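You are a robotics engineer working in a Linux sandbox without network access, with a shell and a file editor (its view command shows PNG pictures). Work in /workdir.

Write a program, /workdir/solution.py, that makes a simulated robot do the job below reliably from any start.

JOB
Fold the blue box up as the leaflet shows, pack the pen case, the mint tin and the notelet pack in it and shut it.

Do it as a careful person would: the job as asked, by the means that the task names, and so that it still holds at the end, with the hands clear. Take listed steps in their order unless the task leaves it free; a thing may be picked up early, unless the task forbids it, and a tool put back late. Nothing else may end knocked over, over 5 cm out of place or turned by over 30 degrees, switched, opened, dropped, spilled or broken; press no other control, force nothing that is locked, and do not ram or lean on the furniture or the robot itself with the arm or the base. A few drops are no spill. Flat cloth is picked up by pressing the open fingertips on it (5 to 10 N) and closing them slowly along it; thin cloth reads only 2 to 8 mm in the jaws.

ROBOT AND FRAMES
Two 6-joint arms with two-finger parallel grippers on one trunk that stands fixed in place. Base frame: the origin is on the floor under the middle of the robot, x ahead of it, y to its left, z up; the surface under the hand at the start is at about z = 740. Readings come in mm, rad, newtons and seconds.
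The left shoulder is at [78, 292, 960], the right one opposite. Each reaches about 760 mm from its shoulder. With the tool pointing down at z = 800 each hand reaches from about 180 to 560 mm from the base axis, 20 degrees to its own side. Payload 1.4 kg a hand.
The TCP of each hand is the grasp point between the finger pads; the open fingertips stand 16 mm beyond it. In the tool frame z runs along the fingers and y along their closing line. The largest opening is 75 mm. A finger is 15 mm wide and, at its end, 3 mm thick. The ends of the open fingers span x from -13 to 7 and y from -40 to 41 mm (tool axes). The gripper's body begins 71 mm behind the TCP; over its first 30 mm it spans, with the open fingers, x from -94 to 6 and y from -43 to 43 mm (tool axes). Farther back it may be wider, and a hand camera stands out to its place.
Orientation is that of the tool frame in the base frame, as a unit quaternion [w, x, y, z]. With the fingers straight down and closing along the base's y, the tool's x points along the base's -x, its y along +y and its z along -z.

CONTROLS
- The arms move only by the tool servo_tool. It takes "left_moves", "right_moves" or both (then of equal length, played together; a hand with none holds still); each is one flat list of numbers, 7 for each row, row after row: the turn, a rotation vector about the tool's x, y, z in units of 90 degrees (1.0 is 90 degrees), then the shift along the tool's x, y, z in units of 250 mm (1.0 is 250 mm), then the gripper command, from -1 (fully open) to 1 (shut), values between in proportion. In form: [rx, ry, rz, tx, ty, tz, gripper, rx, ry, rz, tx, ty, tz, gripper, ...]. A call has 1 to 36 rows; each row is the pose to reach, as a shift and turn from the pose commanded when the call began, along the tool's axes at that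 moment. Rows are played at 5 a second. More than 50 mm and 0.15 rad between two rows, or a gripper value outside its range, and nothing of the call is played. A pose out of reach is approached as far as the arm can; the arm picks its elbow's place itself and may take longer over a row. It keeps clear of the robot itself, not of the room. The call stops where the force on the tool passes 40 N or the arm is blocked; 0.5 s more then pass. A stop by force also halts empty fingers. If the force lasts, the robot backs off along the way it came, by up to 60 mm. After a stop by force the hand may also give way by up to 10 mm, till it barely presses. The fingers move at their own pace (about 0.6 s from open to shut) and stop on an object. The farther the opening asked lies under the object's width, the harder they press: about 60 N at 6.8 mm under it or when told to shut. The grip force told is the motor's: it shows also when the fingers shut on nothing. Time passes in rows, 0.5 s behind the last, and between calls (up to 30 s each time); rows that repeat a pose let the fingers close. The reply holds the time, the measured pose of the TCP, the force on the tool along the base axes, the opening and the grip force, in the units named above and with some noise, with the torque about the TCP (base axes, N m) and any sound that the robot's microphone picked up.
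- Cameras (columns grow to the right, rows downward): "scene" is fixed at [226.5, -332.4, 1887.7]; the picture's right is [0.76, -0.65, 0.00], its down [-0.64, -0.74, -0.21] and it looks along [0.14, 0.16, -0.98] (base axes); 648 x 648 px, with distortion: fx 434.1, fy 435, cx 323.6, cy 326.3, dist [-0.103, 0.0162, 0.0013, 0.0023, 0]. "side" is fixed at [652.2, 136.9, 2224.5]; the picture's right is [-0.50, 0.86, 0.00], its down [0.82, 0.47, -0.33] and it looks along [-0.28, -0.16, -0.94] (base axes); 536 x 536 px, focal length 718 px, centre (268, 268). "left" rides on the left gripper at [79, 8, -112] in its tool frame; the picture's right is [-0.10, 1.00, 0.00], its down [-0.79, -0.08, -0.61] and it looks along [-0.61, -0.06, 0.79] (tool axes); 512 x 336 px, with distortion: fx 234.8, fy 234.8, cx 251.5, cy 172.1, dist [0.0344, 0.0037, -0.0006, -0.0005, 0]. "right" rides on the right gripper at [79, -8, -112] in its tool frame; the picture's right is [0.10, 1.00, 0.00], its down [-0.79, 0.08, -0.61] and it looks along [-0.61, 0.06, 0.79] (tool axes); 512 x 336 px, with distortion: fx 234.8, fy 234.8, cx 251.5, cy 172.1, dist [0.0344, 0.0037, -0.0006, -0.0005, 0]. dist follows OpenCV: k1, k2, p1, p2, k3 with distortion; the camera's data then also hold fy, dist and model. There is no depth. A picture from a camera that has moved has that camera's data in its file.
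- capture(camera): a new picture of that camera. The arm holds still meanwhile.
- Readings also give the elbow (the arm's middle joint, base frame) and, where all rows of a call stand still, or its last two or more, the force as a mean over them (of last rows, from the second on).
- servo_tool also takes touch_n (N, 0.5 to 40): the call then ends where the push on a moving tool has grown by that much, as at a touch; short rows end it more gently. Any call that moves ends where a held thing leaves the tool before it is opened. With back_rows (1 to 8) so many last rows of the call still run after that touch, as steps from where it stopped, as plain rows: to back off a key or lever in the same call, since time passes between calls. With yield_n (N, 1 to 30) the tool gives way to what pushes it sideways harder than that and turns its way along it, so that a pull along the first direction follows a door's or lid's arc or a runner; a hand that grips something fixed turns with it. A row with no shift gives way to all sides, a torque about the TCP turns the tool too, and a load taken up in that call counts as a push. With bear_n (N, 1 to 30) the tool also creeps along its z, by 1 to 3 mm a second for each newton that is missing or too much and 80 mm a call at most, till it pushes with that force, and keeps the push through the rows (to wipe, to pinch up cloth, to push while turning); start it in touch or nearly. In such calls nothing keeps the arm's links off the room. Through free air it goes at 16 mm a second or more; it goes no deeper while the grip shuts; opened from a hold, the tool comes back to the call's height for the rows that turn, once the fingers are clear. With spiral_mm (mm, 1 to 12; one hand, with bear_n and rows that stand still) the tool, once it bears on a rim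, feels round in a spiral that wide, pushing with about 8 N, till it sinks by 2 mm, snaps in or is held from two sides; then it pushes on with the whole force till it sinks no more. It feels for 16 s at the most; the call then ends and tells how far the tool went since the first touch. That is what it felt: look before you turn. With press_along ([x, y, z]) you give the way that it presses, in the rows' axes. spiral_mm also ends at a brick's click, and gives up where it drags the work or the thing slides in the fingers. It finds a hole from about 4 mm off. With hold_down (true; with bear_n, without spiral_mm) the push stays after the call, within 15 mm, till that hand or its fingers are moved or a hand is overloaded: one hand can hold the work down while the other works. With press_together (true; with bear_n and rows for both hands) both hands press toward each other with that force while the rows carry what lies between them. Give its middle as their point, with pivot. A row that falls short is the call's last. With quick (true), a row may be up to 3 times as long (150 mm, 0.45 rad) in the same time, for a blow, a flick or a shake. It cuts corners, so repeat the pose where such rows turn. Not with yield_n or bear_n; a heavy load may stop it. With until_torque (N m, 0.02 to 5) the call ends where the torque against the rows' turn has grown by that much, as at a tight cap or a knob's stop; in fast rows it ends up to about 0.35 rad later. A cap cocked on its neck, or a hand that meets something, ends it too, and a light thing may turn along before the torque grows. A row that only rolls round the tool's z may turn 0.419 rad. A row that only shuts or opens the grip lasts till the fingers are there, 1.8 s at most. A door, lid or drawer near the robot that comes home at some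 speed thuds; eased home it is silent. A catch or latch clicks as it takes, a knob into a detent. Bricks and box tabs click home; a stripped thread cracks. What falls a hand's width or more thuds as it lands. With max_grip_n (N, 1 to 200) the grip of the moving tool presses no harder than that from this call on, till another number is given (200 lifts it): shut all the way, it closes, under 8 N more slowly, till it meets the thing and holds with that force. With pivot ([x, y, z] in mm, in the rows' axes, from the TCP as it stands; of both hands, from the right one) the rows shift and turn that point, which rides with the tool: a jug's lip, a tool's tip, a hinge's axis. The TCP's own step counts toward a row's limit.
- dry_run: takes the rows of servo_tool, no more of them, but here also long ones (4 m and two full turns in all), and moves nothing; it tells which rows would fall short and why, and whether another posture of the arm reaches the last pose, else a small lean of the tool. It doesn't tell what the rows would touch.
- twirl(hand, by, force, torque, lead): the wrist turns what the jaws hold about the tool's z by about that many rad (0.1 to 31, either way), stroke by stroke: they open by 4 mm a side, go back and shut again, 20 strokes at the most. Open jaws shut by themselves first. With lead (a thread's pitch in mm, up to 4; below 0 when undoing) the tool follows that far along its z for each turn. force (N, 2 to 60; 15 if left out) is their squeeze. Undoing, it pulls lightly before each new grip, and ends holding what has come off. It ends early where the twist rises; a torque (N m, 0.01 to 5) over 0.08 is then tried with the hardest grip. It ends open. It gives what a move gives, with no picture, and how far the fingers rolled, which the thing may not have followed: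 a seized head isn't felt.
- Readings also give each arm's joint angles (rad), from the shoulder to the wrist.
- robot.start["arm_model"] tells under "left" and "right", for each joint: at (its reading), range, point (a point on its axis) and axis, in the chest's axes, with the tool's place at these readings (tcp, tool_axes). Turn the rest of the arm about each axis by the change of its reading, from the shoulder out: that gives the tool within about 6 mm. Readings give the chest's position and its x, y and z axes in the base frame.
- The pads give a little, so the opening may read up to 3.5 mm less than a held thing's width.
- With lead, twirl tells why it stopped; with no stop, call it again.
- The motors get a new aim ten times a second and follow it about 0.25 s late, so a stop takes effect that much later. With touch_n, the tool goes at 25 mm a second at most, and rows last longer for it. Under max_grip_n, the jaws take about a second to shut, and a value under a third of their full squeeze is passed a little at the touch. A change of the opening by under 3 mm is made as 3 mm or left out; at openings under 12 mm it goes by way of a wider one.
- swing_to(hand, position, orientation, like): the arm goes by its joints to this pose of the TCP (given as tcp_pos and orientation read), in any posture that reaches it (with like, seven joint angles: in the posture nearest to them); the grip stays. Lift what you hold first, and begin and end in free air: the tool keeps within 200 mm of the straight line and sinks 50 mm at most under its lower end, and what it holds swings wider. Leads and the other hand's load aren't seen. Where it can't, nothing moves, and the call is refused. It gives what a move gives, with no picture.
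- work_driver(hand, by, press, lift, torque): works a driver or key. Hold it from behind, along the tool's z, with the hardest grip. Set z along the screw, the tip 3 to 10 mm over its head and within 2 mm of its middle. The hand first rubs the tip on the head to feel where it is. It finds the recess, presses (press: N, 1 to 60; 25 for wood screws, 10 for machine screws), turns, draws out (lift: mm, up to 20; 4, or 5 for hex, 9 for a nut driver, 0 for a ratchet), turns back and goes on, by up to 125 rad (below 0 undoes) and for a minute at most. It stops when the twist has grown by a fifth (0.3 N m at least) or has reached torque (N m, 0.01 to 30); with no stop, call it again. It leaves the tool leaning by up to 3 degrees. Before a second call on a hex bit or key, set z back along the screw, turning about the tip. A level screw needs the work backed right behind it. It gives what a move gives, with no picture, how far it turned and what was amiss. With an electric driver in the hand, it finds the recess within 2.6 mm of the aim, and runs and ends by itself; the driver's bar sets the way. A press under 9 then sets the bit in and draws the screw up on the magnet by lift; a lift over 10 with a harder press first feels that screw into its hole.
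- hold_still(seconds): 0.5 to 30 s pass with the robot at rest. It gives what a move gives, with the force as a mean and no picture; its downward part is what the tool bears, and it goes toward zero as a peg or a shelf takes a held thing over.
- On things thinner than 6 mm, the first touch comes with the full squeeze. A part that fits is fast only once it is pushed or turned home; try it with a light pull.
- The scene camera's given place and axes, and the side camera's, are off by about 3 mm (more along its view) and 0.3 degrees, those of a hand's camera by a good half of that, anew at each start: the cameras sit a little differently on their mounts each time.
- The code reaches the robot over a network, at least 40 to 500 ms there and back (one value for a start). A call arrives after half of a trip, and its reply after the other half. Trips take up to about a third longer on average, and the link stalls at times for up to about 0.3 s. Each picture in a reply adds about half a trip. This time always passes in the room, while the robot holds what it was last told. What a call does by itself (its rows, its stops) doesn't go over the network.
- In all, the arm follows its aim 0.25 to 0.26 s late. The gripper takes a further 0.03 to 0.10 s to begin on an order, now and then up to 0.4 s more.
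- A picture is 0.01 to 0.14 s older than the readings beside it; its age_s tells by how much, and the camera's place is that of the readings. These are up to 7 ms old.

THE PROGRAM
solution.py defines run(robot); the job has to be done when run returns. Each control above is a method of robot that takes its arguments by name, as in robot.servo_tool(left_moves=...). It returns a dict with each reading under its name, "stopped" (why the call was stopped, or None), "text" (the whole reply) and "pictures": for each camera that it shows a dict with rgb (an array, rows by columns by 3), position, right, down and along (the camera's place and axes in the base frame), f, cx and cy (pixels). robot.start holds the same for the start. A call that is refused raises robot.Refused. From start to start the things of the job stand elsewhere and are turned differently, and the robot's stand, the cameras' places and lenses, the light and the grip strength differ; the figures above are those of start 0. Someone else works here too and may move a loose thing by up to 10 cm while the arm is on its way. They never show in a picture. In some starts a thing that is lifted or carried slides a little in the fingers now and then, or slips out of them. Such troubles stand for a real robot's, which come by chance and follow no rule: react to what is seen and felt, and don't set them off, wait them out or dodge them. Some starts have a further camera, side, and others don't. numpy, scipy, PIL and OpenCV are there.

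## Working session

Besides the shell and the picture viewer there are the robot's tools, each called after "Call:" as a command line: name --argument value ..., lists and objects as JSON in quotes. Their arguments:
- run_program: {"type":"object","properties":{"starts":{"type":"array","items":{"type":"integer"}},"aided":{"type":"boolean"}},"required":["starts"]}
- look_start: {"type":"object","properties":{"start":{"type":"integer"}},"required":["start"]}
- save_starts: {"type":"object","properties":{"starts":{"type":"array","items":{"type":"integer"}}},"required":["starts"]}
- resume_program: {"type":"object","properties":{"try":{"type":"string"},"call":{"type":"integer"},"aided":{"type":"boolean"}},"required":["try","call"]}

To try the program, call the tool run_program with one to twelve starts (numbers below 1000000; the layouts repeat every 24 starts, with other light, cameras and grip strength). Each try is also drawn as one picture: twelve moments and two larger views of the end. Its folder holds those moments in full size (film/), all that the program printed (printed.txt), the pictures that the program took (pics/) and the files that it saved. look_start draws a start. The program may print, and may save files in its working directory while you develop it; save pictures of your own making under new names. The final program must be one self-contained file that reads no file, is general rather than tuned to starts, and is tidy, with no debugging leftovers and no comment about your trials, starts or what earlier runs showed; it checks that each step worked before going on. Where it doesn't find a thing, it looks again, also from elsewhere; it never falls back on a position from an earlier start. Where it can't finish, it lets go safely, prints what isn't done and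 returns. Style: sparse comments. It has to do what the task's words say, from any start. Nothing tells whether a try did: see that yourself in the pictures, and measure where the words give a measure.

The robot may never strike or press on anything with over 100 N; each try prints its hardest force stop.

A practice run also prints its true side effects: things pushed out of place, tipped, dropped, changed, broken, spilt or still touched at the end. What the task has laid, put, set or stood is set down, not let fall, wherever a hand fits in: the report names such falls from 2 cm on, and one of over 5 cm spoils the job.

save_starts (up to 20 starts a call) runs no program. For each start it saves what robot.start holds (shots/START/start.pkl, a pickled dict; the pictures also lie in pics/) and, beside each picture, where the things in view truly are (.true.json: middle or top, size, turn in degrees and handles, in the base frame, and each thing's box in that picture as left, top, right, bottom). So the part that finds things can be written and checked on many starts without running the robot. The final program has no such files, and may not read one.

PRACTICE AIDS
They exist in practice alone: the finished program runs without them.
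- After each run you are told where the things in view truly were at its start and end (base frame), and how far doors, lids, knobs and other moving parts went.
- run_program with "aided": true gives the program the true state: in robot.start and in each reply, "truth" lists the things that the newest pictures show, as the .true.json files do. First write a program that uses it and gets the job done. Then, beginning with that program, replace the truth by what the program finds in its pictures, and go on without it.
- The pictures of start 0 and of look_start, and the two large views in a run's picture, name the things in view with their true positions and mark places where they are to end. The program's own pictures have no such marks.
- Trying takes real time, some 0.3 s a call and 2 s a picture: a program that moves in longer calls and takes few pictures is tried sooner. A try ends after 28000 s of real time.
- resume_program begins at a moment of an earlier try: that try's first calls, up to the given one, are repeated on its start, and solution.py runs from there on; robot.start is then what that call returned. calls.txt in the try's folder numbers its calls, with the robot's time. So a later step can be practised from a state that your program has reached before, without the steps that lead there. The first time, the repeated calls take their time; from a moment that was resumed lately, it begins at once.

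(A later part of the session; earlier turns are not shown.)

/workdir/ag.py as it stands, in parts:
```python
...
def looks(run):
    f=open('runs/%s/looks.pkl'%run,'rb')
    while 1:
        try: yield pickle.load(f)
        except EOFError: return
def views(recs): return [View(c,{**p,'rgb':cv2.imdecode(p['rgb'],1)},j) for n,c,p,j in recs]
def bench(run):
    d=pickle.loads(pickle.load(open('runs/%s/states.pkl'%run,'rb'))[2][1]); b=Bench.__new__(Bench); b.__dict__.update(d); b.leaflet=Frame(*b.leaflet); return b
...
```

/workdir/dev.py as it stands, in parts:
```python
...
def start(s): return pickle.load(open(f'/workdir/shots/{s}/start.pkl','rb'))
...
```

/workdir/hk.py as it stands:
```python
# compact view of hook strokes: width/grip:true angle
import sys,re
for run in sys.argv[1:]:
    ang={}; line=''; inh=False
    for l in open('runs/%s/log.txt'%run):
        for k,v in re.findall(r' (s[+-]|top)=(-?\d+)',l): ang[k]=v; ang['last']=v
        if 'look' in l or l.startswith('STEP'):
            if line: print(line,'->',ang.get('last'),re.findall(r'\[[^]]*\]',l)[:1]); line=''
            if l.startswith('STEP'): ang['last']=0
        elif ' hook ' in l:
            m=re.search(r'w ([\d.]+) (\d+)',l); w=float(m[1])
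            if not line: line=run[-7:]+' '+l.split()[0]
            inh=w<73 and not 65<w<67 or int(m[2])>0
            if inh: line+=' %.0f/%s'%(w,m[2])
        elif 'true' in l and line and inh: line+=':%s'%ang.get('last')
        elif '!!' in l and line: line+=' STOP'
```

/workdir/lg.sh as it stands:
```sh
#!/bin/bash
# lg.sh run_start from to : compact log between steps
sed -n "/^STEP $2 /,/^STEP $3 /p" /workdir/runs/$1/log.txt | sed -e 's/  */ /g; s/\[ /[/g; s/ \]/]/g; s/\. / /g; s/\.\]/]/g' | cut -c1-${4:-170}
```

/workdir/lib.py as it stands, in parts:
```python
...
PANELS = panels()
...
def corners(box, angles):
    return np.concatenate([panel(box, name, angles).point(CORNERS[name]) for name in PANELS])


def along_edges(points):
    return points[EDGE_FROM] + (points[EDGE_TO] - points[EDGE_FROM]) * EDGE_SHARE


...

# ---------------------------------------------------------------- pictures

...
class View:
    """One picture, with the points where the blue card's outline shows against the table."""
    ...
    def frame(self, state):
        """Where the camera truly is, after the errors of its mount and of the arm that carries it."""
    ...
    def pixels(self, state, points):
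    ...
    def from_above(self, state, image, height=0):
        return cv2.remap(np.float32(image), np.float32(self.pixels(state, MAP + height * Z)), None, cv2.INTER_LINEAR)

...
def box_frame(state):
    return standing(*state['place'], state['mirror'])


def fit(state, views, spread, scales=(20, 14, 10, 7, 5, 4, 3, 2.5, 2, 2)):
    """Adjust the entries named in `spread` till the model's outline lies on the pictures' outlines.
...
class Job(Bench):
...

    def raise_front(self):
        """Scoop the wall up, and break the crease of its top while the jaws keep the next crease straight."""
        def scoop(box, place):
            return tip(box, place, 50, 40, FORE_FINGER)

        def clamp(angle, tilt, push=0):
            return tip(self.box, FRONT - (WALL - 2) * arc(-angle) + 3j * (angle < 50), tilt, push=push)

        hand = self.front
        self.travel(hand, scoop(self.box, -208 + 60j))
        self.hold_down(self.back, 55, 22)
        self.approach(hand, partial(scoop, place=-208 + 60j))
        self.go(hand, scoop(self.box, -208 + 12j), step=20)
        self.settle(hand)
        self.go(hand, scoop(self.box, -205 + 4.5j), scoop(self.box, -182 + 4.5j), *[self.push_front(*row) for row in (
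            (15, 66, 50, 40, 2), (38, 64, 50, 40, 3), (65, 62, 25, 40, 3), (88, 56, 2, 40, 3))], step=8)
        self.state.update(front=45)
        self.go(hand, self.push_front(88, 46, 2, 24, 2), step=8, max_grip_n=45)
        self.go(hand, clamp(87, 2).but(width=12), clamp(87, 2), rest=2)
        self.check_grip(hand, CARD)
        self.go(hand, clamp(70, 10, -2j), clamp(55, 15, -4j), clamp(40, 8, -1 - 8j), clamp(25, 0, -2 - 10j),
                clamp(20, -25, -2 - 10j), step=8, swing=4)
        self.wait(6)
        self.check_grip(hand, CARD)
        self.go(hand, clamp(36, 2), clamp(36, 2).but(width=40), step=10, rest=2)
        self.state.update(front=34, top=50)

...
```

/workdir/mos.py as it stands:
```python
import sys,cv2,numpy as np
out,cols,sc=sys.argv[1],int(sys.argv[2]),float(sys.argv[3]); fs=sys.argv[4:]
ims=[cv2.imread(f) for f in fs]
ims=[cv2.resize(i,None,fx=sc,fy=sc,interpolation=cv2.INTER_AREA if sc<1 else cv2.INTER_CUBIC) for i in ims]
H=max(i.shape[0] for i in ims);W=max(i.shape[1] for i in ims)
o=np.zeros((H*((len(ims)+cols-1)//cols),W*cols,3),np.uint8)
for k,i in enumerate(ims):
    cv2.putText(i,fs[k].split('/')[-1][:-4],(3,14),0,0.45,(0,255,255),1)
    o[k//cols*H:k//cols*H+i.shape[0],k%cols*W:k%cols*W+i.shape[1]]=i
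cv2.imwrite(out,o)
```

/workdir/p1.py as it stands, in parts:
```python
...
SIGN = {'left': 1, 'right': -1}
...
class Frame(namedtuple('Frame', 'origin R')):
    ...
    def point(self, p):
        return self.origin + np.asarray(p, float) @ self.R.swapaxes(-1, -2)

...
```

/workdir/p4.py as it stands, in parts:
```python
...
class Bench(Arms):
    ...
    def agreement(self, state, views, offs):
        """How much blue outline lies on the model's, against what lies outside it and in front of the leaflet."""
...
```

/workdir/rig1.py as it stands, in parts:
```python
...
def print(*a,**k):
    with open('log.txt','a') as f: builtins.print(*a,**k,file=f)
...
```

Call:
run_program --starts '[0,5,9]' --aided true

```text
start 0: the program ran to its end; ended at 630 s after 413 calls; force stops 0; side effects: welcome back is still touched; picture: runs/047_start0/film.png
truly, at the start (base frame, mm): blue box middle [401.0, -12.0, 741.0], turned 161.0 degrees; pen case middle [265.0, -463.0, 750.0], turned 86.0 degrees; blue box inside top [400.0, -13.0, 743.0], turned 161.0 degrees; mint tin middle [258.0, 321.0, 750.0], turned -10.0 degrees; notelet pack middle [460.0, 296.0, 749.0], turned -165.0 degrees; blue box right front ear middle [324.0, 138.0, 741.0], turned to -0.0 degrees (shut 90.0, open 0.0); blue box wall top middle [447.0, 124.0, 741.0], turned to -0.0 degrees (shut 90.0, open 0.0); blue box inner wall middle [455.0, 149.0, 741.0], turned to 0.0 degrees (shut 90.0, open 0.0); blue box front wall middle [438.0, 98.0, 741.0], turned to -0.0 degrees (shut 90.0, open 0.0); blue box right side middle [287.0, 27.0, 741.0], turned to 0.0 degrees (shut 90.0, open 0.0); blue box right back ear middle [250.0, -83.0, 741.0], turned to 0.0 degrees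 (shut 90.0, open 0.0); blue box back wall middle [364.0, -122.0, 741.0], turned to -0.0 degrees (shut 90.0, open 0.0); blue box right lid wing middle [223.0, -194.0, 741.0], turned to 0.0 degrees (shut 90.0, open 0.0); blue box left front ear middle [553.0, 61.0, 741.0], turned to -0.0 degrees (shut 90.0, open 0.0); blue box lid middle [329.0, -226.0, 741.0], turned to 0.0 degrees (shut 90.0, open 0.0); blue box left side middle [515.0, -50.0, 741.0], turned to 0.0 degrees (shut 90.0, open 0.0)
truly, at the end (base frame, mm): blue box middle [389.0, 10.0, 741.0], turned 170.0 degrees; pen case middle [265.0, -463.0, 750.0], turned 86.0 degrees; blue box inside top [388.0, 8.0, 743.0], turned 170.0 degrees; mint tin middle [264.0, 316.0, 750.0], turned -89.0 degrees; notelet pack middle [468.0, 318.0, 749.0], turned 180.0 degrees; blue box back wall middle [368.0, -104.0, 741.0], turned to -0.0 degrees (shut 90.0, open 0.0); blue box right front ear middle [336.0, 109.0, 768.0], turned to 89.1 degrees (shut 90.0, open 0.0); blue box right back ear middle [302.0, -65.0, 768.0], turned to 88.7 degrees (shut 90.0, open 0.0); blue box left back ear middle [443.0, -90.0, 767.0], turned to 88.6 degrees (shut 90.0, open 0.0); blue box lid middle [348.0, -213.0, 742.0], turned to 0.2 degrees (shut 90.0, open 0.0); blue box front wall middle [409.0, 124.0, 742.0], turned to 0.1 degrees (shut 90.0, open 0.0); blue box right side middle [292.0, 27.0, 766.0], turned to 85.3 degrees (shut 90.0, open 0.0); blue box wall top middle [414.0, 150.0, 742.0], turned to 0.4 degrees (shut 90.0, open 0.0); blue box inner wall middle [419.0, 177.0, 742.0], turned to 0.0 degrees (shut 90.0, open 0.0); blue box right lid wing middle [239.0, -196.0, 742.0], turned to 0.4 degrees (shut 90.0, open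 0.0); blue box left lid wing middle [457.0, -236.0, 742.0], turned to 0.5 degrees (shut 90.0, open 0.0)
truly, parts that move: blue box right front ear turns from 90 (shut) to 0 (open) degrees: -0 at the start, -14.8 to 150.1 on the way, 89.1 at the end; blue box wall top turns from 90 (shut) to 0 (open) degrees: -0 at the start, -0.1 to 0.4 on the way, 0.4 at the end; blue box inner wall turns from 90 (shut) to 0 (open) degrees: 0 at the start, -0.1 to 0 on the way, 0 at the end; blue box front wall turns from 90 (shut) to 0 (open) degrees: -0 at the start, -0.1 to 0.8 on the way, 0.1 at the end; blue box right side turns from 90 (shut) to 0 (open) degrees: 0 at the start, 0 to 143.1 on the way, 85.3 at the end; blue box right back ear turns from 90 (shut) to 0 (open) degrees: 0 at the start, -15.3 to 149.6 on the way, 88.7 at the end; blue box back wall turns from 90 (shut) to 0 (open) degrees: -0 at the start, -1.1 to 1 on the way, -0 at the end; blue box right lid wing turns from 90 (shut) to 0 (open) degrees: 0 at the start, 0 to 0.5 on the way, 0.4 at the end

start 5: the program ran to its end; ended at 667 s after 520 calls; force stops 1, the hardest at 40 N; side effects: welcome is still touched; welcome roll is still touched; picture: runs/047_start5/film.png
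truly, at the start (base frame, mm): blue box middle [517.0, 112.0, 741.0], turned 159.0 degrees; pen case middle [464.0, -366.0, 750.0], turned 134.0 degrees; blue box inside top [516.0, 110.0, 743.0], turned 159.0 degrees; mint tin middle [541.0, 385.0, 750.0], turned 83.0 degrees; notelet pack middle [374.0, 408.0, 749.0], turned -35.0 degrees; blue box right lid wing middle [331.0, -62.0, 741.0], turned to 0.0 degrees (shut 90.0, open 0.0); blue box right back ear middle [363.0, 48.0, 741.0], turned to 0.0 degrees (shut 90.0, open 0.0); blue box right side middle [404.0, 155.0, 741.0], turned to 0.0 degrees (shut 90.0, open 0.0); blue box right front ear middle [447.0, 265.0, 741.0], turned to -0.0 degrees (shut 90.0, open 0.0); blue box lid middle [435.0, -99.0, 741.0], turned to 0.0 degrees (shut 90.0, open 0.0); blue box back wall middle [475.0, 4.0, 741.0], turned to -0.0 degrees (shut 90.0, open 0.0); blue box lid flap middle [397.0, -198.0, 741.0], turned to 0.0 degrees (shut 90.0, open 0.0); blue box front wall middle [559.0, 219.0, 741.0], turned to -0.0 degrees (shut 90.0, open 0.0); blue box wall top middle [569.0, 245.0, 741.0], turned to -0.0 degrees (shut 90.0, open 0.0); blue box inner wall middle [578.0, 270.0, 741.0], turned to 0.0 degrees (shut 90.0, open 0.0); blue box left lid wing middle [537.0, -142.0, 741.0], turned to 0.0 degrees (shut 90.0, open 0.0)
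truly, at the end (base frame, mm): blue box middle [391.0, -5.0, 741.0], turned 175.0 degrees; pen case middle [473.0, -408.0, 750.0], turned -151.0 degrees; blue box inside top [391.0, -7.0, 743.0], turned 175.0 degrees; mint tin middle [541.0, 385.0, 750.0], turned 83.0 degrees; notelet pack middle [374.0, 408.0, 749.0], turned -35.0 degrees; blue box wall top middle [400.0, 82.0, 789.0], turned to 96.7 degrees (shut 90.0, open 0.0); blue box inner wall middle [397.0, 56.0, 780.0], turned to 13.4 degrees (shut 90.0, open 0.0); blue box front wall middle [400.0, 85.0, 766.0], turned to 90.7 degrees (shut 90.0, open 0.0); blue box back wall middle [380.0, -121.0, 741.0], turned to 0.2 degrees (shut 90.0, open 0.0); blue box right back ear middle [314.0, -87.0, 765.0], turned to 88.6 degrees (shut 90.0, open 0.0); blue box right front ear middle [333.0, 87.0, 765.0], turned to 93.3 degrees (shut 90.0, open 0.0); blue box left back ear middle [452.0, -101.0, 765.0], turned to 87.8 degrees (shut 90.0, open 0.0); blue box left front ear middle [466.0, 74.0, 765.0], turned to 93.0 degrees (shut 90.0, open 0.0); blue box right side middle [295.0, 4.0, 766.0], turned to 90.5 degrees (shut 90.0, open 0.0); blue box left side middle [487.0, -15.0, 766.0], turned to 90.4 degrees (shut 90.0, open 0.0); blue box lid middle [370.0, -231.0, 742.0], turned to -0.2 degrees (shut 90.0, open 0.0)
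truly, parts that move: blue box right lid wing turns from 90 (shut) to 0 (open) degrees: 0 at the start, 0 to 2.6 on the way, 1.1 at the end; blue box right back ear turns from 90 (shut) to 0 (open) degrees: 0 at the start, -17.1 to 149.8 on the way, 88.6 at the end; blue box right side turns from 90 (shut) to 0 (open) degrees: 0 at the start, 0 to 143.6 on the way, 90.5 at the end; blue box right front ear turns from 90 (shut) to 0 (open) degrees: -0 at the start, -16.8 to 149.4 on the way, 93.3 at the end; blue box lid turns from 90 (shut) to 0 (open) degrees: 0 at the start, -0.4 to 2.3 on the way, -0.2 at the end; blue box back wall turns from 90 (shut) to 0 (open) degrees: -0 at the start, -0.5 to 1.6 on the way, 0.2 at the end; blue box lid flap turns from 90 (shut) to 0 (open) degrees: 0 at the start, 0 to 0 on the way, 0 at the end; blue box front wall turns from 90 (shut) to 0 (open) degrees: -0 at the start, -1.1 to 90.7 on the way, 90.7 at the end

start 9: the program ran to its end; ended at 729 s after 564 calls; force stops 1, the hardest at 40 N; side effects: welcome front is still touched; welcome inner is still touched; picture: runs/047_start9/film.png
truly, at the start (base frame, mm): blue box middle [490.0, -140.0, 741.0], turned -8.0 degrees; pen case middle [364.0, -404.0, 750.0], turned -27.0 degrees; blue box inside top [491.0, -139.0, 743.0], turned -8.0 degrees; mint tin middle [471.0, 363.0, 750.0], turned 0.0 degrees; notelet pack middle [483.0, 280.0, 749.0], turned 98.0 degrees; blue box left side middle [371.0, -124.0, 741.0], turned to 0.0 degrees (shut 90.0, open 0.0); blue box left lid wing middle [412.0, 102.0, 741.0], turned to 0.0 degrees (shut 90.0, open 0.0); blue box left back ear middle [387.0, -10.0, 741.0], turned to 0.0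 degrees (shut 90.0, open 0.0); blue box left front ear middle [355.0, -241.0, 741.0], turned to -0.0 degrees (shut 90.0, open 0.0); blue box front wall middle [475.0, -255.0, 741.0], turned to -0.0 degrees (shut 90.0, open 0.0); blue box back wall middle [506.0, -26.0, 741.0], turned to -0.0 degrees (shut 90.0, open 0.0); blue box lid middle [521.0, 84.0, 741.0], turned to 0.0 degrees (shut 90.0, open 0.0); blue box wall top middle [471.0, -282.0, 741.0], turned to -0.0 degrees (shut 90.0, open 0.0); blue box inner wall middle [467.0, -309.0, 741.0], turned to 0.0 degrees (shut 90.0, open 0.0); blue box lid flap middle [535.0, 189.0, 741.0], turned to 0.0 degrees (shut 90.0, open 0.0); blue box right side middle [610.0, -157.0, 741.0], turned to 0.0 degrees (shut 90.0, open 0.0)
truly, at the end (base frame, mm): blue box middle [399.0, -29.0, 742.0], turned 5.0 degrees; pen case middle [364.0, -404.0, 750.0], turned -27.0 degrees; blue box inside top [399.0, -27.0, 743.0], turned 5.0 degrees; mint tin middle [486.0, 407.0, 750.0], turned -32.0 degrees; notelet pack middle [363.0, 408.0, 749.0], turned -152.0 degrees; blue box wall top middle [407.0, -117.0, 790.0], turned to 88.8 degrees (shut 90.0, open 0.0); blue box inner wall middle [407.0, -114.0, 766.0], turned to 91.8 degrees (shut 90.0, open 0.0); blue box front wall middle [407.0, -120.0, 766.0], turned to 89.5 degrees (shut 90.0, open 0.0); blue box left side middle [303.0, -37.0, 766.0], turned to 89.1 degrees (shut 90.0, open 0.0); blue box right side middle [496.0, -21.0, 766.0], turned to 89.1 degrees (shut 90.0, open 0.0); blue box left back ear middle [322.0, 54.0, 766.0], turned to 88.2 degrees (shut 90.0, open 0.0); blue box right back ear middle [461.0, 67.0, 766.0], turned to 86.8 degrees (shut 90.0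, open 0.0); blue box back wall middle [390.0, 87.0, 742.0], turned to -0.1 degrees (shut 90.0, open 0.0); blue box lid flap middle [372.0, 302.0, 742.0], turned to 0.7 degrees (shut 90.0, open 0.0); blue box lid middle [380.0, 197.0, 741.0], turned to 0.1 degrees (shut 90.0, open 0.0); blue box left lid wing middle [270.0, 191.0, 742.0], turned to 1.0 degrees (shut 90.0, open 0.0)
truly, parts that move: blue box left side turns from 90 (shut) to 0 (open) degrees: 0 at the start, 0 to 145.1 on the way, 89.1 at the end; blue box left lid wing turns from 90 (shut) to 0 (open) degrees: 0 at the start, 0 to 1.4 on the way, 1 at the end; blue box left back ear turns from 90 (shut) to 0 (open) degrees: 0 at the start, -25.1 to 149 on the way, 88.2 at the end; blue box left front ear turns from 90 (shut) to 0 (open) degrees: -0 at the start, -25.2 to 150.1 on the way, 89.6 at the end; blue box front wall turns from 90 (shut) to 0 (open) degrees: -0 at the start, -0.4 to 90.6 on the way, 89.5 at the end; blue box back wall turns from 90 (shut) to 0 (open) degrees: -0 at the start, -1.5 to 0.2 on the way, -0.1 at the end; blue box lid turns from 90 (shut) to 0 (open) degrees: 0 at the start, -0.2 to 0.3 on the way, 0.1 at the end; blue box wall top turns from 90 (shut) to 0 (open) degrees: -0 at the start, -0.1 to 98 on the way, 88.8 at the end
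```

```bash
cd /workdir; python3 hk.py 047_start{0,5,9} | sed "s/\['.*//"; grep -E "FAILED|GAVE|CRASH|END|STEP 11" runs/047_start[059]/log.txt | cut -c10-190
```

```text
_start0 81 63/10 62/16 27/0:8 -> 8 
_start0 94 63/11 62/13 43/16:42 -> 19 
_start0 107 49/3 42/21 37/16:66 -> 35 
_start0 120 47/4 22/3 3/24:114:114 -> 68 
_start0 171 68/12 66/15 STOP 0/29 -> 11 
_start0 184 66/9 64/9 STOP 0/9 -> 19 
_start0 197 42/14 39/19 34/19:64 -> 34 
_start0 210 45/4 15/2 3/24:119:119 -> 69 
_start5 87 65/10 65/15 40/0:12 -> 12 
_start5 100 50/7 43/20 38/17:55 -> 28 
_start5 113 44/9 29/5 3/28:116:116 -> 68 
_start5 164 64/12 63/8 STOP 0/6 -> 10 
_start5 177 63/10 61/9 STOP 10/0 -> 18 
_start5 190 64/7 60/9 STOP 22/0 -> 20 
_start5 203 48/7 40/19 STOP STOP 2/33 -> 59 
_start5 220 STOP -> 59 
_start5 362 65/8 64/12 42/16:7 -> 2 
_start9 79 60/6 57/8 8/0:2 -> 2 
_start9 92 62/5 56/13 20/0:7 -> 7 
_start9 105 60/7 58/11 44/20:40 -> 16 
_start9 118 44/17 41/20 33/18:62 -> 31 
_start9 131 49/3 32/13 STOP 2/22:121:121 -> 70 
_start9 185 65/7 64/10 0/13:8 -> 8 
_start9 198 64/13 63/11 STOP 21/0 -> 16 
_start9 211 66/9 62/9 STOP 0/42 -> 26 
_start9 224 45/9 28/7 4/26:118:118 -> 70 
_start9 370 63/10 62/13 47/14:6 -> 1 
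start0/log.txt:FAILED 315 the box does not look as it should ['fold_ear', 'crease', 'confirm', 'look']
start0/log.txt:FAILED 351 the box does not look as it should ['fold_ear', 'crease', 'confirm', 'look']
start0/log.txt:FAILED 374 the box does not look as it should ['fold_ear', 'crease', 'straddle', 'approach', 'look']
start0/log.txt:GAVE UP 9 410 the box does not look as it should ['attempt', 'fold_ear', 'crease', 'confirm', 'look']
start5/log.txt:FAILED 69 no hand reaches it ['fold_side', 'lift_side', 'choose']
start5/log.txt:FAILED 221 a pose is out of reach ['fold_side', 'lift_side', 'hook', 'go', 'move', 'move']
start5/log.txt:STEP 11 lift the front wall call 354 t 542 real 832
start5/log.txt:GAVE UP 13 517 the fingers do not hold it ['roll_front', 'check_grip']
start9/log.txt:STEP 11 lift the front wall call 362 t 556 real 869
start9/log.txt:GAVE UP 15 562 stopped in row 9 (left hand): the arm was blocked (forearm on something outside); the commanded pose is now the measured one ['raise_back', 'travel', '
```

```bash
cd /workdir && ./lg.sh 047_start5 11 14 120 | sed 's/raise_front/rf/; s/roll_front/ro/' | awk '/^ true/{sub(/^ true [0-9]+ /,""); printf " => %s",$0; next}{printf "\n%s",$0}' | grep -v "hold_down\|hook"; ./lg.sh 047_start9 12 16 150 | sed 's/raise_front/rf/; s/roll_front/ro/' | awk '/^ true/{sub(/^ true [0-9]+ \[[^]]*\]/,""); printf " => %s",$0; next}{printf "\n%s",$0}' | grep -v "hold_down\|hook" | tail -34
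```

```text
STEP 11 lift the front wall call 354 t 542 real 832
 look 0.96 360 [393.6 5.9 174.7] err [-0.8 8.9 1]
 look 0.96 373 [391 -4.6 175] err [-0.8 8.6 0.9] top=2(12) inner=14(0)
STEP 12 fold the front wall up call 374 t 572 real 872
 look 0.91 378 [390.8 -4.6 174.8] err [-0.4 9.8 1.2] top=2(13) inner=14(0)
 look 0.96 384 [390.8 -4.6 174.8] err [-0.5 9.3 1] top=2(13) inner=14(0)
 386 rf l at [13.6 -217.3 13.7] lag [-1.3 -0.3 1.7] F [0 0 1] w 39.8 0 => [390.8 -4.6 174.8]
 390 rf l at [13.3 -215.1 5.7] lag [-1.6 -1.1 1.2] F [0 -3 2] w 39.8 0 => [390.8 -4.6 174.8]
 394 rf l at [16.1 -191.4 2.7] lag [1.6 -0.4 -1.8] F [-2 0 -1] w 39.8 0 => [390.8 -4.6 174.8]
 398 rf l at [13.1 -165.6 17.5] lag [-1 -0.8 0.3] F [0 -2 1] w 39.8 0 => [390.8 -4.6 174.8] front=8 top=8 inner=21
 402 rf l at [13 -157.1 34.3] lag [-0.8 -5.1 -5.4] F [2 -3 -2] w 40.0 1 => [390.8 -4.6 174.8] front=23
 406 rf l at [11.6 -131.5 56.8] lag [-1.8 -3.3 -0.3] F [1 -4 -1] w 40.0 1 => [390.8 -4.8 174.7] front=54
 410 rf l at [10.2 -100 63.6] lag [-3 4.2 6.2] F [5 -5 2] w 40.0 0 => [390.8 -4.8 174.7] front=85
 414 rf l at [9.1 -99.9 56] lag [-4.2 4 8.6] F [0 0 2] w 25.2 1 => [390.8 -4.8 174.7] front=88 top=6 inner=17
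 418 rf l at [10.1 -109 52.4] lag [-3.1 -5.8 4.9] F [-3 0 1] w 12.4 0 => [390.8 -5 174.7] front=74 top=4 inner=13
 422 rf l at [11 -110.2 50.3] lag [-2.3 -6.8 2.8] F [0 -3 3] w 2.3 43 => [390.8 -5 174.7] front=77 inner=9
 426 rf l at [11.3 -121 46.4] lag [-2.3 -4.3 1.7] F [-6 1 3] w 2.3 43 => [390.8 -5 174.7] front=64 top=9
 430 rf l at [12.7 -131 39.3] lag [-1.1 -3.6 0.1] F [-2 -1 5] w 2.5 44 => [390.8 -5 174.7] front=51 top=16 inner=11
 434 rf l at [13.1 -140 31.1] lag [-0.8 -3.7 -3] F [2 -1 6] w 2.5 44 => [390.8 -5 174.7] front=38 top=33 inner=13
 438 rf l at [13.8 -148.3 14.5] lag [-0.3 -5.6 -9.5] F [2 -2 6] w 2.5 44 => [390.8 -5 174.7] front=14 top=64
 442 rf l at [14.5 -148.4 8.8] lag [0.4 -4.2 -11.4] F [5 -3 6] w 2.5 44 => [390.8 -4.8 174.7] front=7 top=96 => [390.8 -4.6 174.8]
 450 rf l at [11.5 -141 28.2] lag [-2.1 -3.1 -3.4] F [-6 1 0] w 2.3 43 => [390.8 -4.6 174.8] front=31 top=52 inner=8
 454 rf l at [14.3 -140.1 28] lag [0.7 -2.2 -3.5] F [-1 0 0] w 40.3 0 => [390.8 -4.6 174.8] inner=12
STEP 13 fold the inner wall down call 457 t 630 real 998
 look 0.96 460 [390.8 -4.6 174.8] err [-1.1 9.3 1.1] top=52(61) inner=12(0)
 462 ro l at [12.7 -154.7 21.4] lag [-2 -1 2.2] F [0 -1 0] w 74.9 0 => [390.8 -4.6 174.8]
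 466 ro l at [12.8 -137.1 28.2] lag [-1.5 -4.3 -0.3] F [2 -4 0] w 74.9 1 => [390.8 -4.6 174.8] front=35
 470 ro l at [12.3 -124.5 40.5] lag [-1.8 -3.8 4.4] F [1 -5 3] w 75.1 1 => [390.8 -4.6 174.8] front=56
 474 ro l at [11.9 -97.6 49.6] lag [-1.8 4.5 11.6] F [-2 -7 4] w 75.1 1 => [390.8 -5 174.7] front=91 e+-=94 e--=94
 478 ro l at [13 -99.3 49.9] lag [-1 3 11.9] F [1 -5 3] w 74.9 0 => [390.8 -5 174.7]
 482 ro l at [10.8 -95.6 55.6] lag [-3.3 6.8 17.6] F [2 -1 3] w 41.6 0 => [391 -5 174.5] e--=92
 486 ro l at [10.8 -94.1 54.7] lag [-3.7 8.2 16.7] F [-3 -6 4] w 41.6 0 => [391 -5 174.5] top=57
 490 ro l at [10.5 -93.1 53.3] lag [-4 9.2 15.3] F [0 -5 9] w 38.3 0 => [391 -5 174.5] top=61
 494 ro l at [10.6 -92.1 51.4] lag [-3.9 10.2 13.4] F [0 -4 14] w 35.1 0 => [391 -5.2 174.6] top=68
 498 ro l at [10.3 -90.4 50.5] lag [-4.2 12.1 14.5] F [2 -4 13] w 29.3 1 => [391.2 -5.2 174.7] top=76 e+-=96 e--=94
 502 ro l at [10.4 -90.4 48.8] lag [-4.1 12.1 24.8] F [5 -3 19] w 29.3 1 => [391.2 -5.2 174.7] top=84 s+=88
 506 ro l at [10.5 -90.3 47.4] lag [-3.9 12.2 33.4] F [4 -3 25] w 29.3 1 => [391.2 -5.4 174.6] top=88 s-=89
 510 ro l at [10.7 -92.7 44] lag [-4 10 39] F [5 -3 30] w 29.3 0 => [391.2 -5.4 174.6] top=93
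 514 ro l at [11.1 -100.8 42.1] lag [-3.6 1.9 37.1] F [4 -2 30] w 0.0 42 => [391.2 -5.4 174.6] top=97 s+=90 e+-=93
GAVE UP 13 517 the fingers do not hold it ['ro', 'check_grip'] => [391.2 -5.4 174.6]
 look 0.92 468 [390 -4.4 175] err [-7.5 9.6 0.3] top=52(63) inner=13(0)
 470 ro r at [17.5 -155.9 21.3] lag [-1.6 -2.4 2] F [0 -1 1] w 74.9 0 => 
 474 ro r at [19.5 -130.4 26.4] lag [0.5 2.2 -2.1] F [1 -2 -2] w 74.9 0 =>  front=40
 478 ro r at [18.6 -116.3 36] lag [-0.3 4.2 -0.1] F [-2 -3 -2] w 74.9 0 =>  front=60
 482 ro r at [18.4 -98.1 40.9] lag [-0.4 3.8 2.9] F [-3 -4 0] w 74.9 0 =>  front=86
 486 ro r at [20 -99.4 41.2] lag [1.2 2.4 3.2] F [-1 -3 1] w 74.9 0 =>  s-=87
 490 ro r at [19.8 -98 45.1] lag [1 3.9 7.1] F [2 -1 3] w 42.5 0 =>  front=90 e--=90
 494 ro r at [21.9 -98.2 37.5] lag [3.1 3.8 -0.5] F [-1 -3 -1] w 42.5 0 => 
 498 ro r at [24 -97.9 32.5] lag [5.2 4.1 -5.5] F [2 -2 1] w 39.2 0 =>  top=66 inner=19
 502 ro r at [25.3 -97.3 30.2] lag [6.5 4.7 -7.8] F [-1 -2 2] w 33.5 0 =>  top=84 inner=24 s+=89 e+-=94 e--=92
 506 ro r at [25.1 -95.9 31] lag [6.3 6.1 -5] F [5 -6 6] w 30.2 3 =>  top=97 inner=32 s-=90
 510 ro r at [24.4 -96.1 25.8] lag [5.5 5.9 1.8] F [3 -5 9] w 30.6 4 =>  inner=37
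 !! 514 ['stopped in row 3 (right hand): the held thing left the tool; the commanded pose is now the measured one']
 515 ro r at [23.7 -97.4 12.8] lag [4.8 4.7 -1.2] F [1 -3 6] w 27.0 2 =>  inner=55 e+-=90 e--=90
 519 ro r at [24.4 -96.8 6.3] lag [5.5 5 1.3] F [1 -2 10] w 27.4 3 =>  inner=58
 523 ro r at [23.9 -99.6 5.7] lag [5.1 2.2 0.7] F [-2 1 11] w 8.3 54 =>  top=72 inner=109
 527 ro r at [22.2 -99.4 7.5] lag [2.9 2.5 1.5] F [-5 2 1] w 8.3 54 => 
 531 ro r at [22.4 -95.5 5.6] lag [3.2 1.7 -2.4] F [-2 2 0] w 30.2 0 =>  top=77 inner=102
 535 ro r at [22.9 -94.9 86.5] lag [3.6 2.2 -5.5] F [1 0 -2] w 30.2 0 => 
STEP 14 lock the front wall call 538 t 693 real 1144
 look 0.97 545 [390.2 -4.6 174.8] err [-9.2 7.3 0.8]
 547 lock_front r at [9.1 -93.9 61.6] lag [-2 0.5 3.6] F [-2 2 1] w 0.0 41
 !! 548 ['heard: click, click']
 548 lock_front r at [14.2 -92.4 47] lag [3.2 -1.6 -4] F [2 -2 22] w 0.0 42
STEP 15 fold the back wall up call 550 t 713 real 1161
 look 0.95 553 [390.2 -4.6 174.8] err [-7.1 9.8 0.6] top=88 inner=91
 555 straddle r at [18.1 -95.4 33.9] lag [-0.8 1.8 3.9] F [3 -1 1] w 36.0 0
 556 straddle r at [18.5 -96.2 21.8] lag [-0.4 1.1 -0.2] F [1 1 1] w 36.0 0
 557 pinch r at [18.6 -95.8 21.2] lag [-0.3 1.4 -0.8] F [-1 0 1] w 8.6 54
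 558 hold_tray r at [19.3 -96.1 20.1] lag [0.4 1.2 -1.9] F [3 0 7] w 8.6 53
 559 drag r at [12.7 -128.7 21.6] lag [-3.3 3.7 -0.4] F [-3 2 2] w 8.6 54
 look 0.96 561 [399.2 28.4 175.1] err [-7.5 10 0.4]
 !! 562 ['the left forearm leant on something, up to 23 N', 'stopped in row 9 (left hand): the arm was blocked (forearm on something outside); the com
GAVE UP 15 562 stopped in row 9 (left hand): the arm was blocked (forearm on something outside); the commanded pose is now the measured one ['raise_ba => 
```

```bash
cd /workdir && f=$(ls runs/047_start9/pics/*side.png | tail -1); g=$(ls runs/047_start9/pics/*scene.png | tail -1); python3 mos.py /tmp/a.png 2 1 $f $g
```

```text
(no output)
```

View /tmp/a.png

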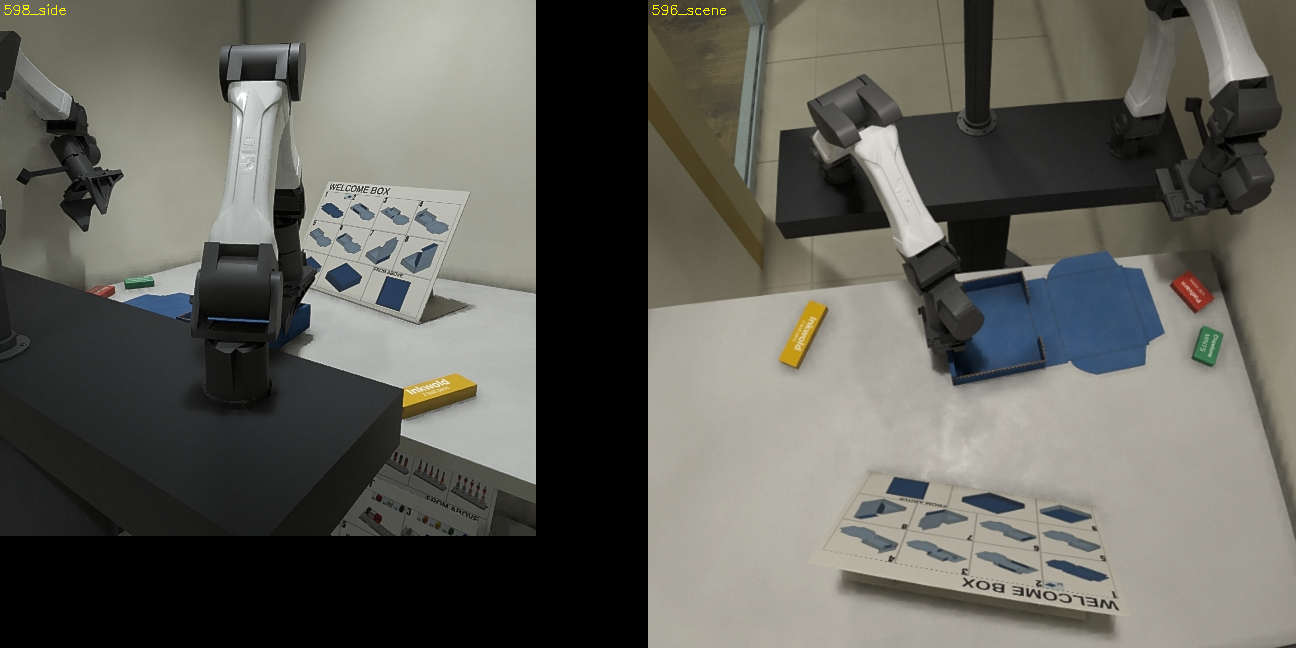

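```bash
cd /workdir && python3 - <<'E'
from lib import *
import dev
o=[]
for n in range(24):
    v=View('scene',dev.start(n)['pictures']['scene']); im=v.from_above({},v.rgb)[:,40:360]
    im=np.uint8(np.clip(im.transpose(1,0,2)[::-1,::-1,::-1]*200/np.percentile(im,90),0,255)).copy()
    im=cv2.resize(im,None,fx=.55,fy=.55,interpolation=cv2.INTER_AREA)
    for y in(-600,-500,500,600):
        c=int((750-y)/2.5*.55); im[:10,c]=(0,0,255); im[-10:,c]=(0,0,255); im[85:90,c]=(0,0,255)
    cv2.putText(im,str(n),(150,170),0,.5,(0,255,255)); o.append(cv2.copyMakeBorder(im,1,1,1,1,0))
cv2.imwrite('/tmp/a.png',np.vstack([np.hstack(o[k:k+4]) for k in range(0,24,4)]))
E
```

```text
(no output)
```

View /tmp/a.png

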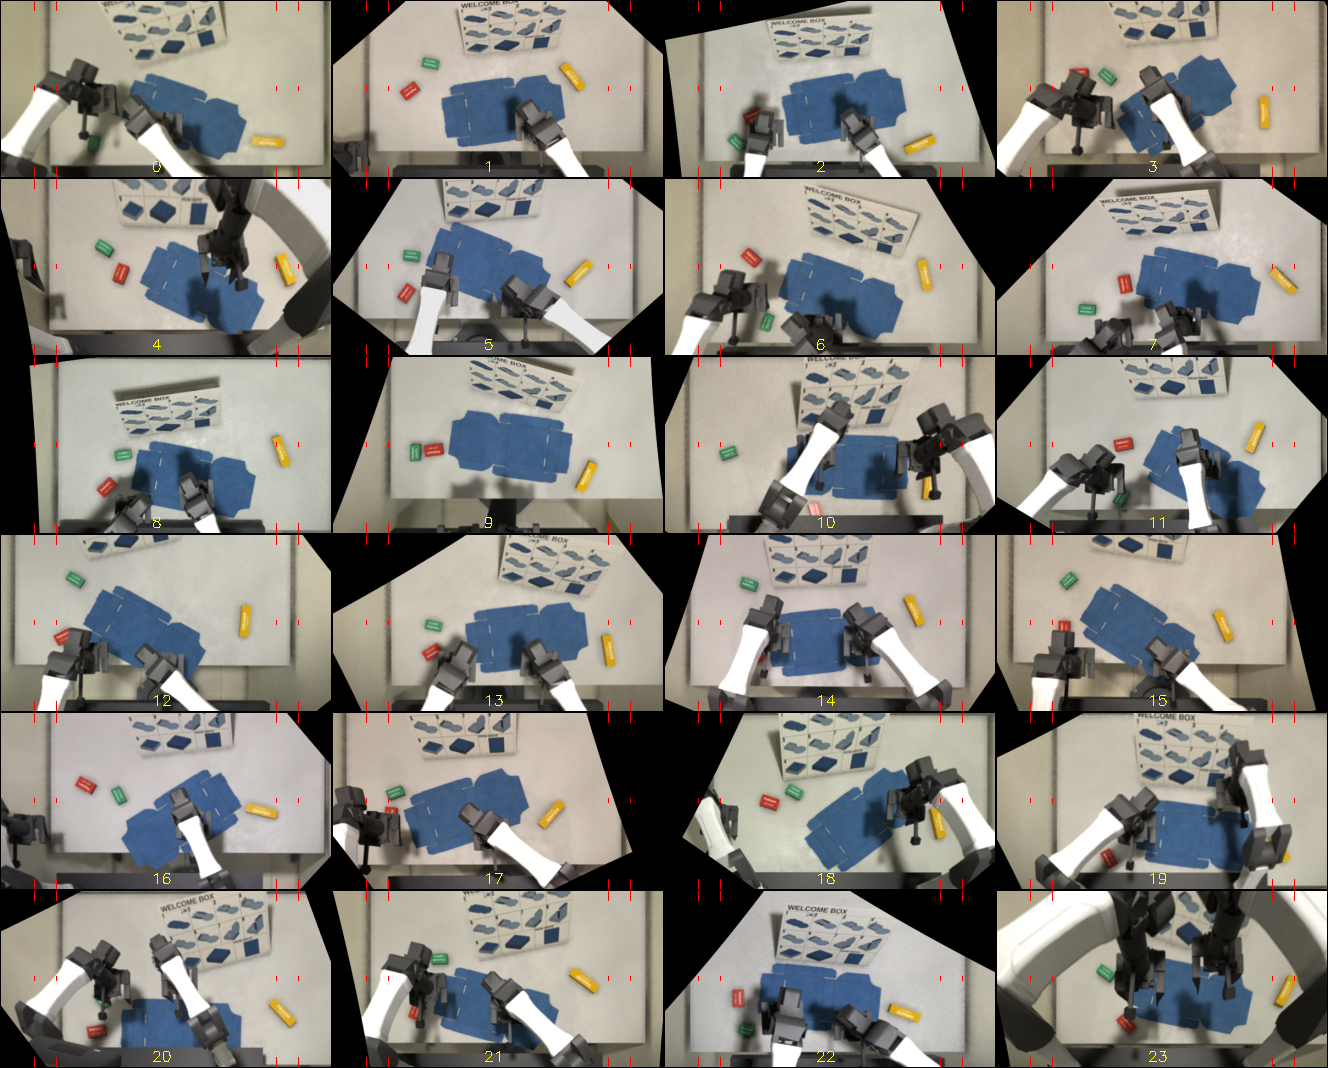

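```bash
cd /workdir && cat > sh.py <<'E'
from ag import *
run=sys.argv[1]; b=bench(run); o=[]
for n,st,sp,recs,t in looks(run):
    if str(n) in sys.argv[2:]:
        vs=views(recs); s,offs=fit(st,vs,sp); print(n,b.agreement(s,vs,offs),s['place'],t.get('place'),{k:(round(float(s[k])),t.get(k)) for k in sp if k in PANELS and sp[k]>2}); row=[]
        for v,off in zip(vs,offs):
            im=np.uint8(v.rgb[...,::-1]).copy(); P=v.pixels(s,along_edges(corners(box_frame(s),s)))
            f=v.frame(s); Q=v.pixels(s,f.point(v.rays*100)); k=1; c=np.zeros(2)
            if v.camera not in SIGN:
                k=1.6; c=P.mean(0)-np.array([256,168])/k; im=cv2.warpAffine(im,np.array([[k,0,-c[0]*k],[0,k,-c[1]*k]]),(512,336))
            for p in (P-c)*k: cv2.circle(im,np.int32(p),0,(0,255,255))
            for p,d in zip((Q-c)*k,off): cv2.circle(im,np.int32(p),1,(0,255,0) if abs(d)<4 else (0,0,255) if d>0 else (255,255,255))
            row.append(cv2.resize(im,(512,336)))
        o.append(np.hstack(row[:2]))
cv2.imwrite('/tmp/a.png',np.vstack(o))
E
grep look runs/047_start0/log.txt | tail -14 | cut -c4-17 | tr '\n' ' '; python3 sh.py 047_start0 315 374
```

```text
look 0.96 328  look 0.97 332  look 0.71 338  look 0.68 351  LED 351 the bo look 0.96 364  look 0.97 368  look 0.69 374  LED 374 the bo look 0.96 387  look 0.97 391  look 0.75 397  look 0.70 410  E UP 9 410 the 315 0.6516393442622951 [395.4  10.6 174.4] [375.3  12.  174.7] {('ear', 1, -1): (88, 89.3)}
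374 0.696969696969697 [398.3   6.3 172.5] [382.4   9.  172.2] {}
```

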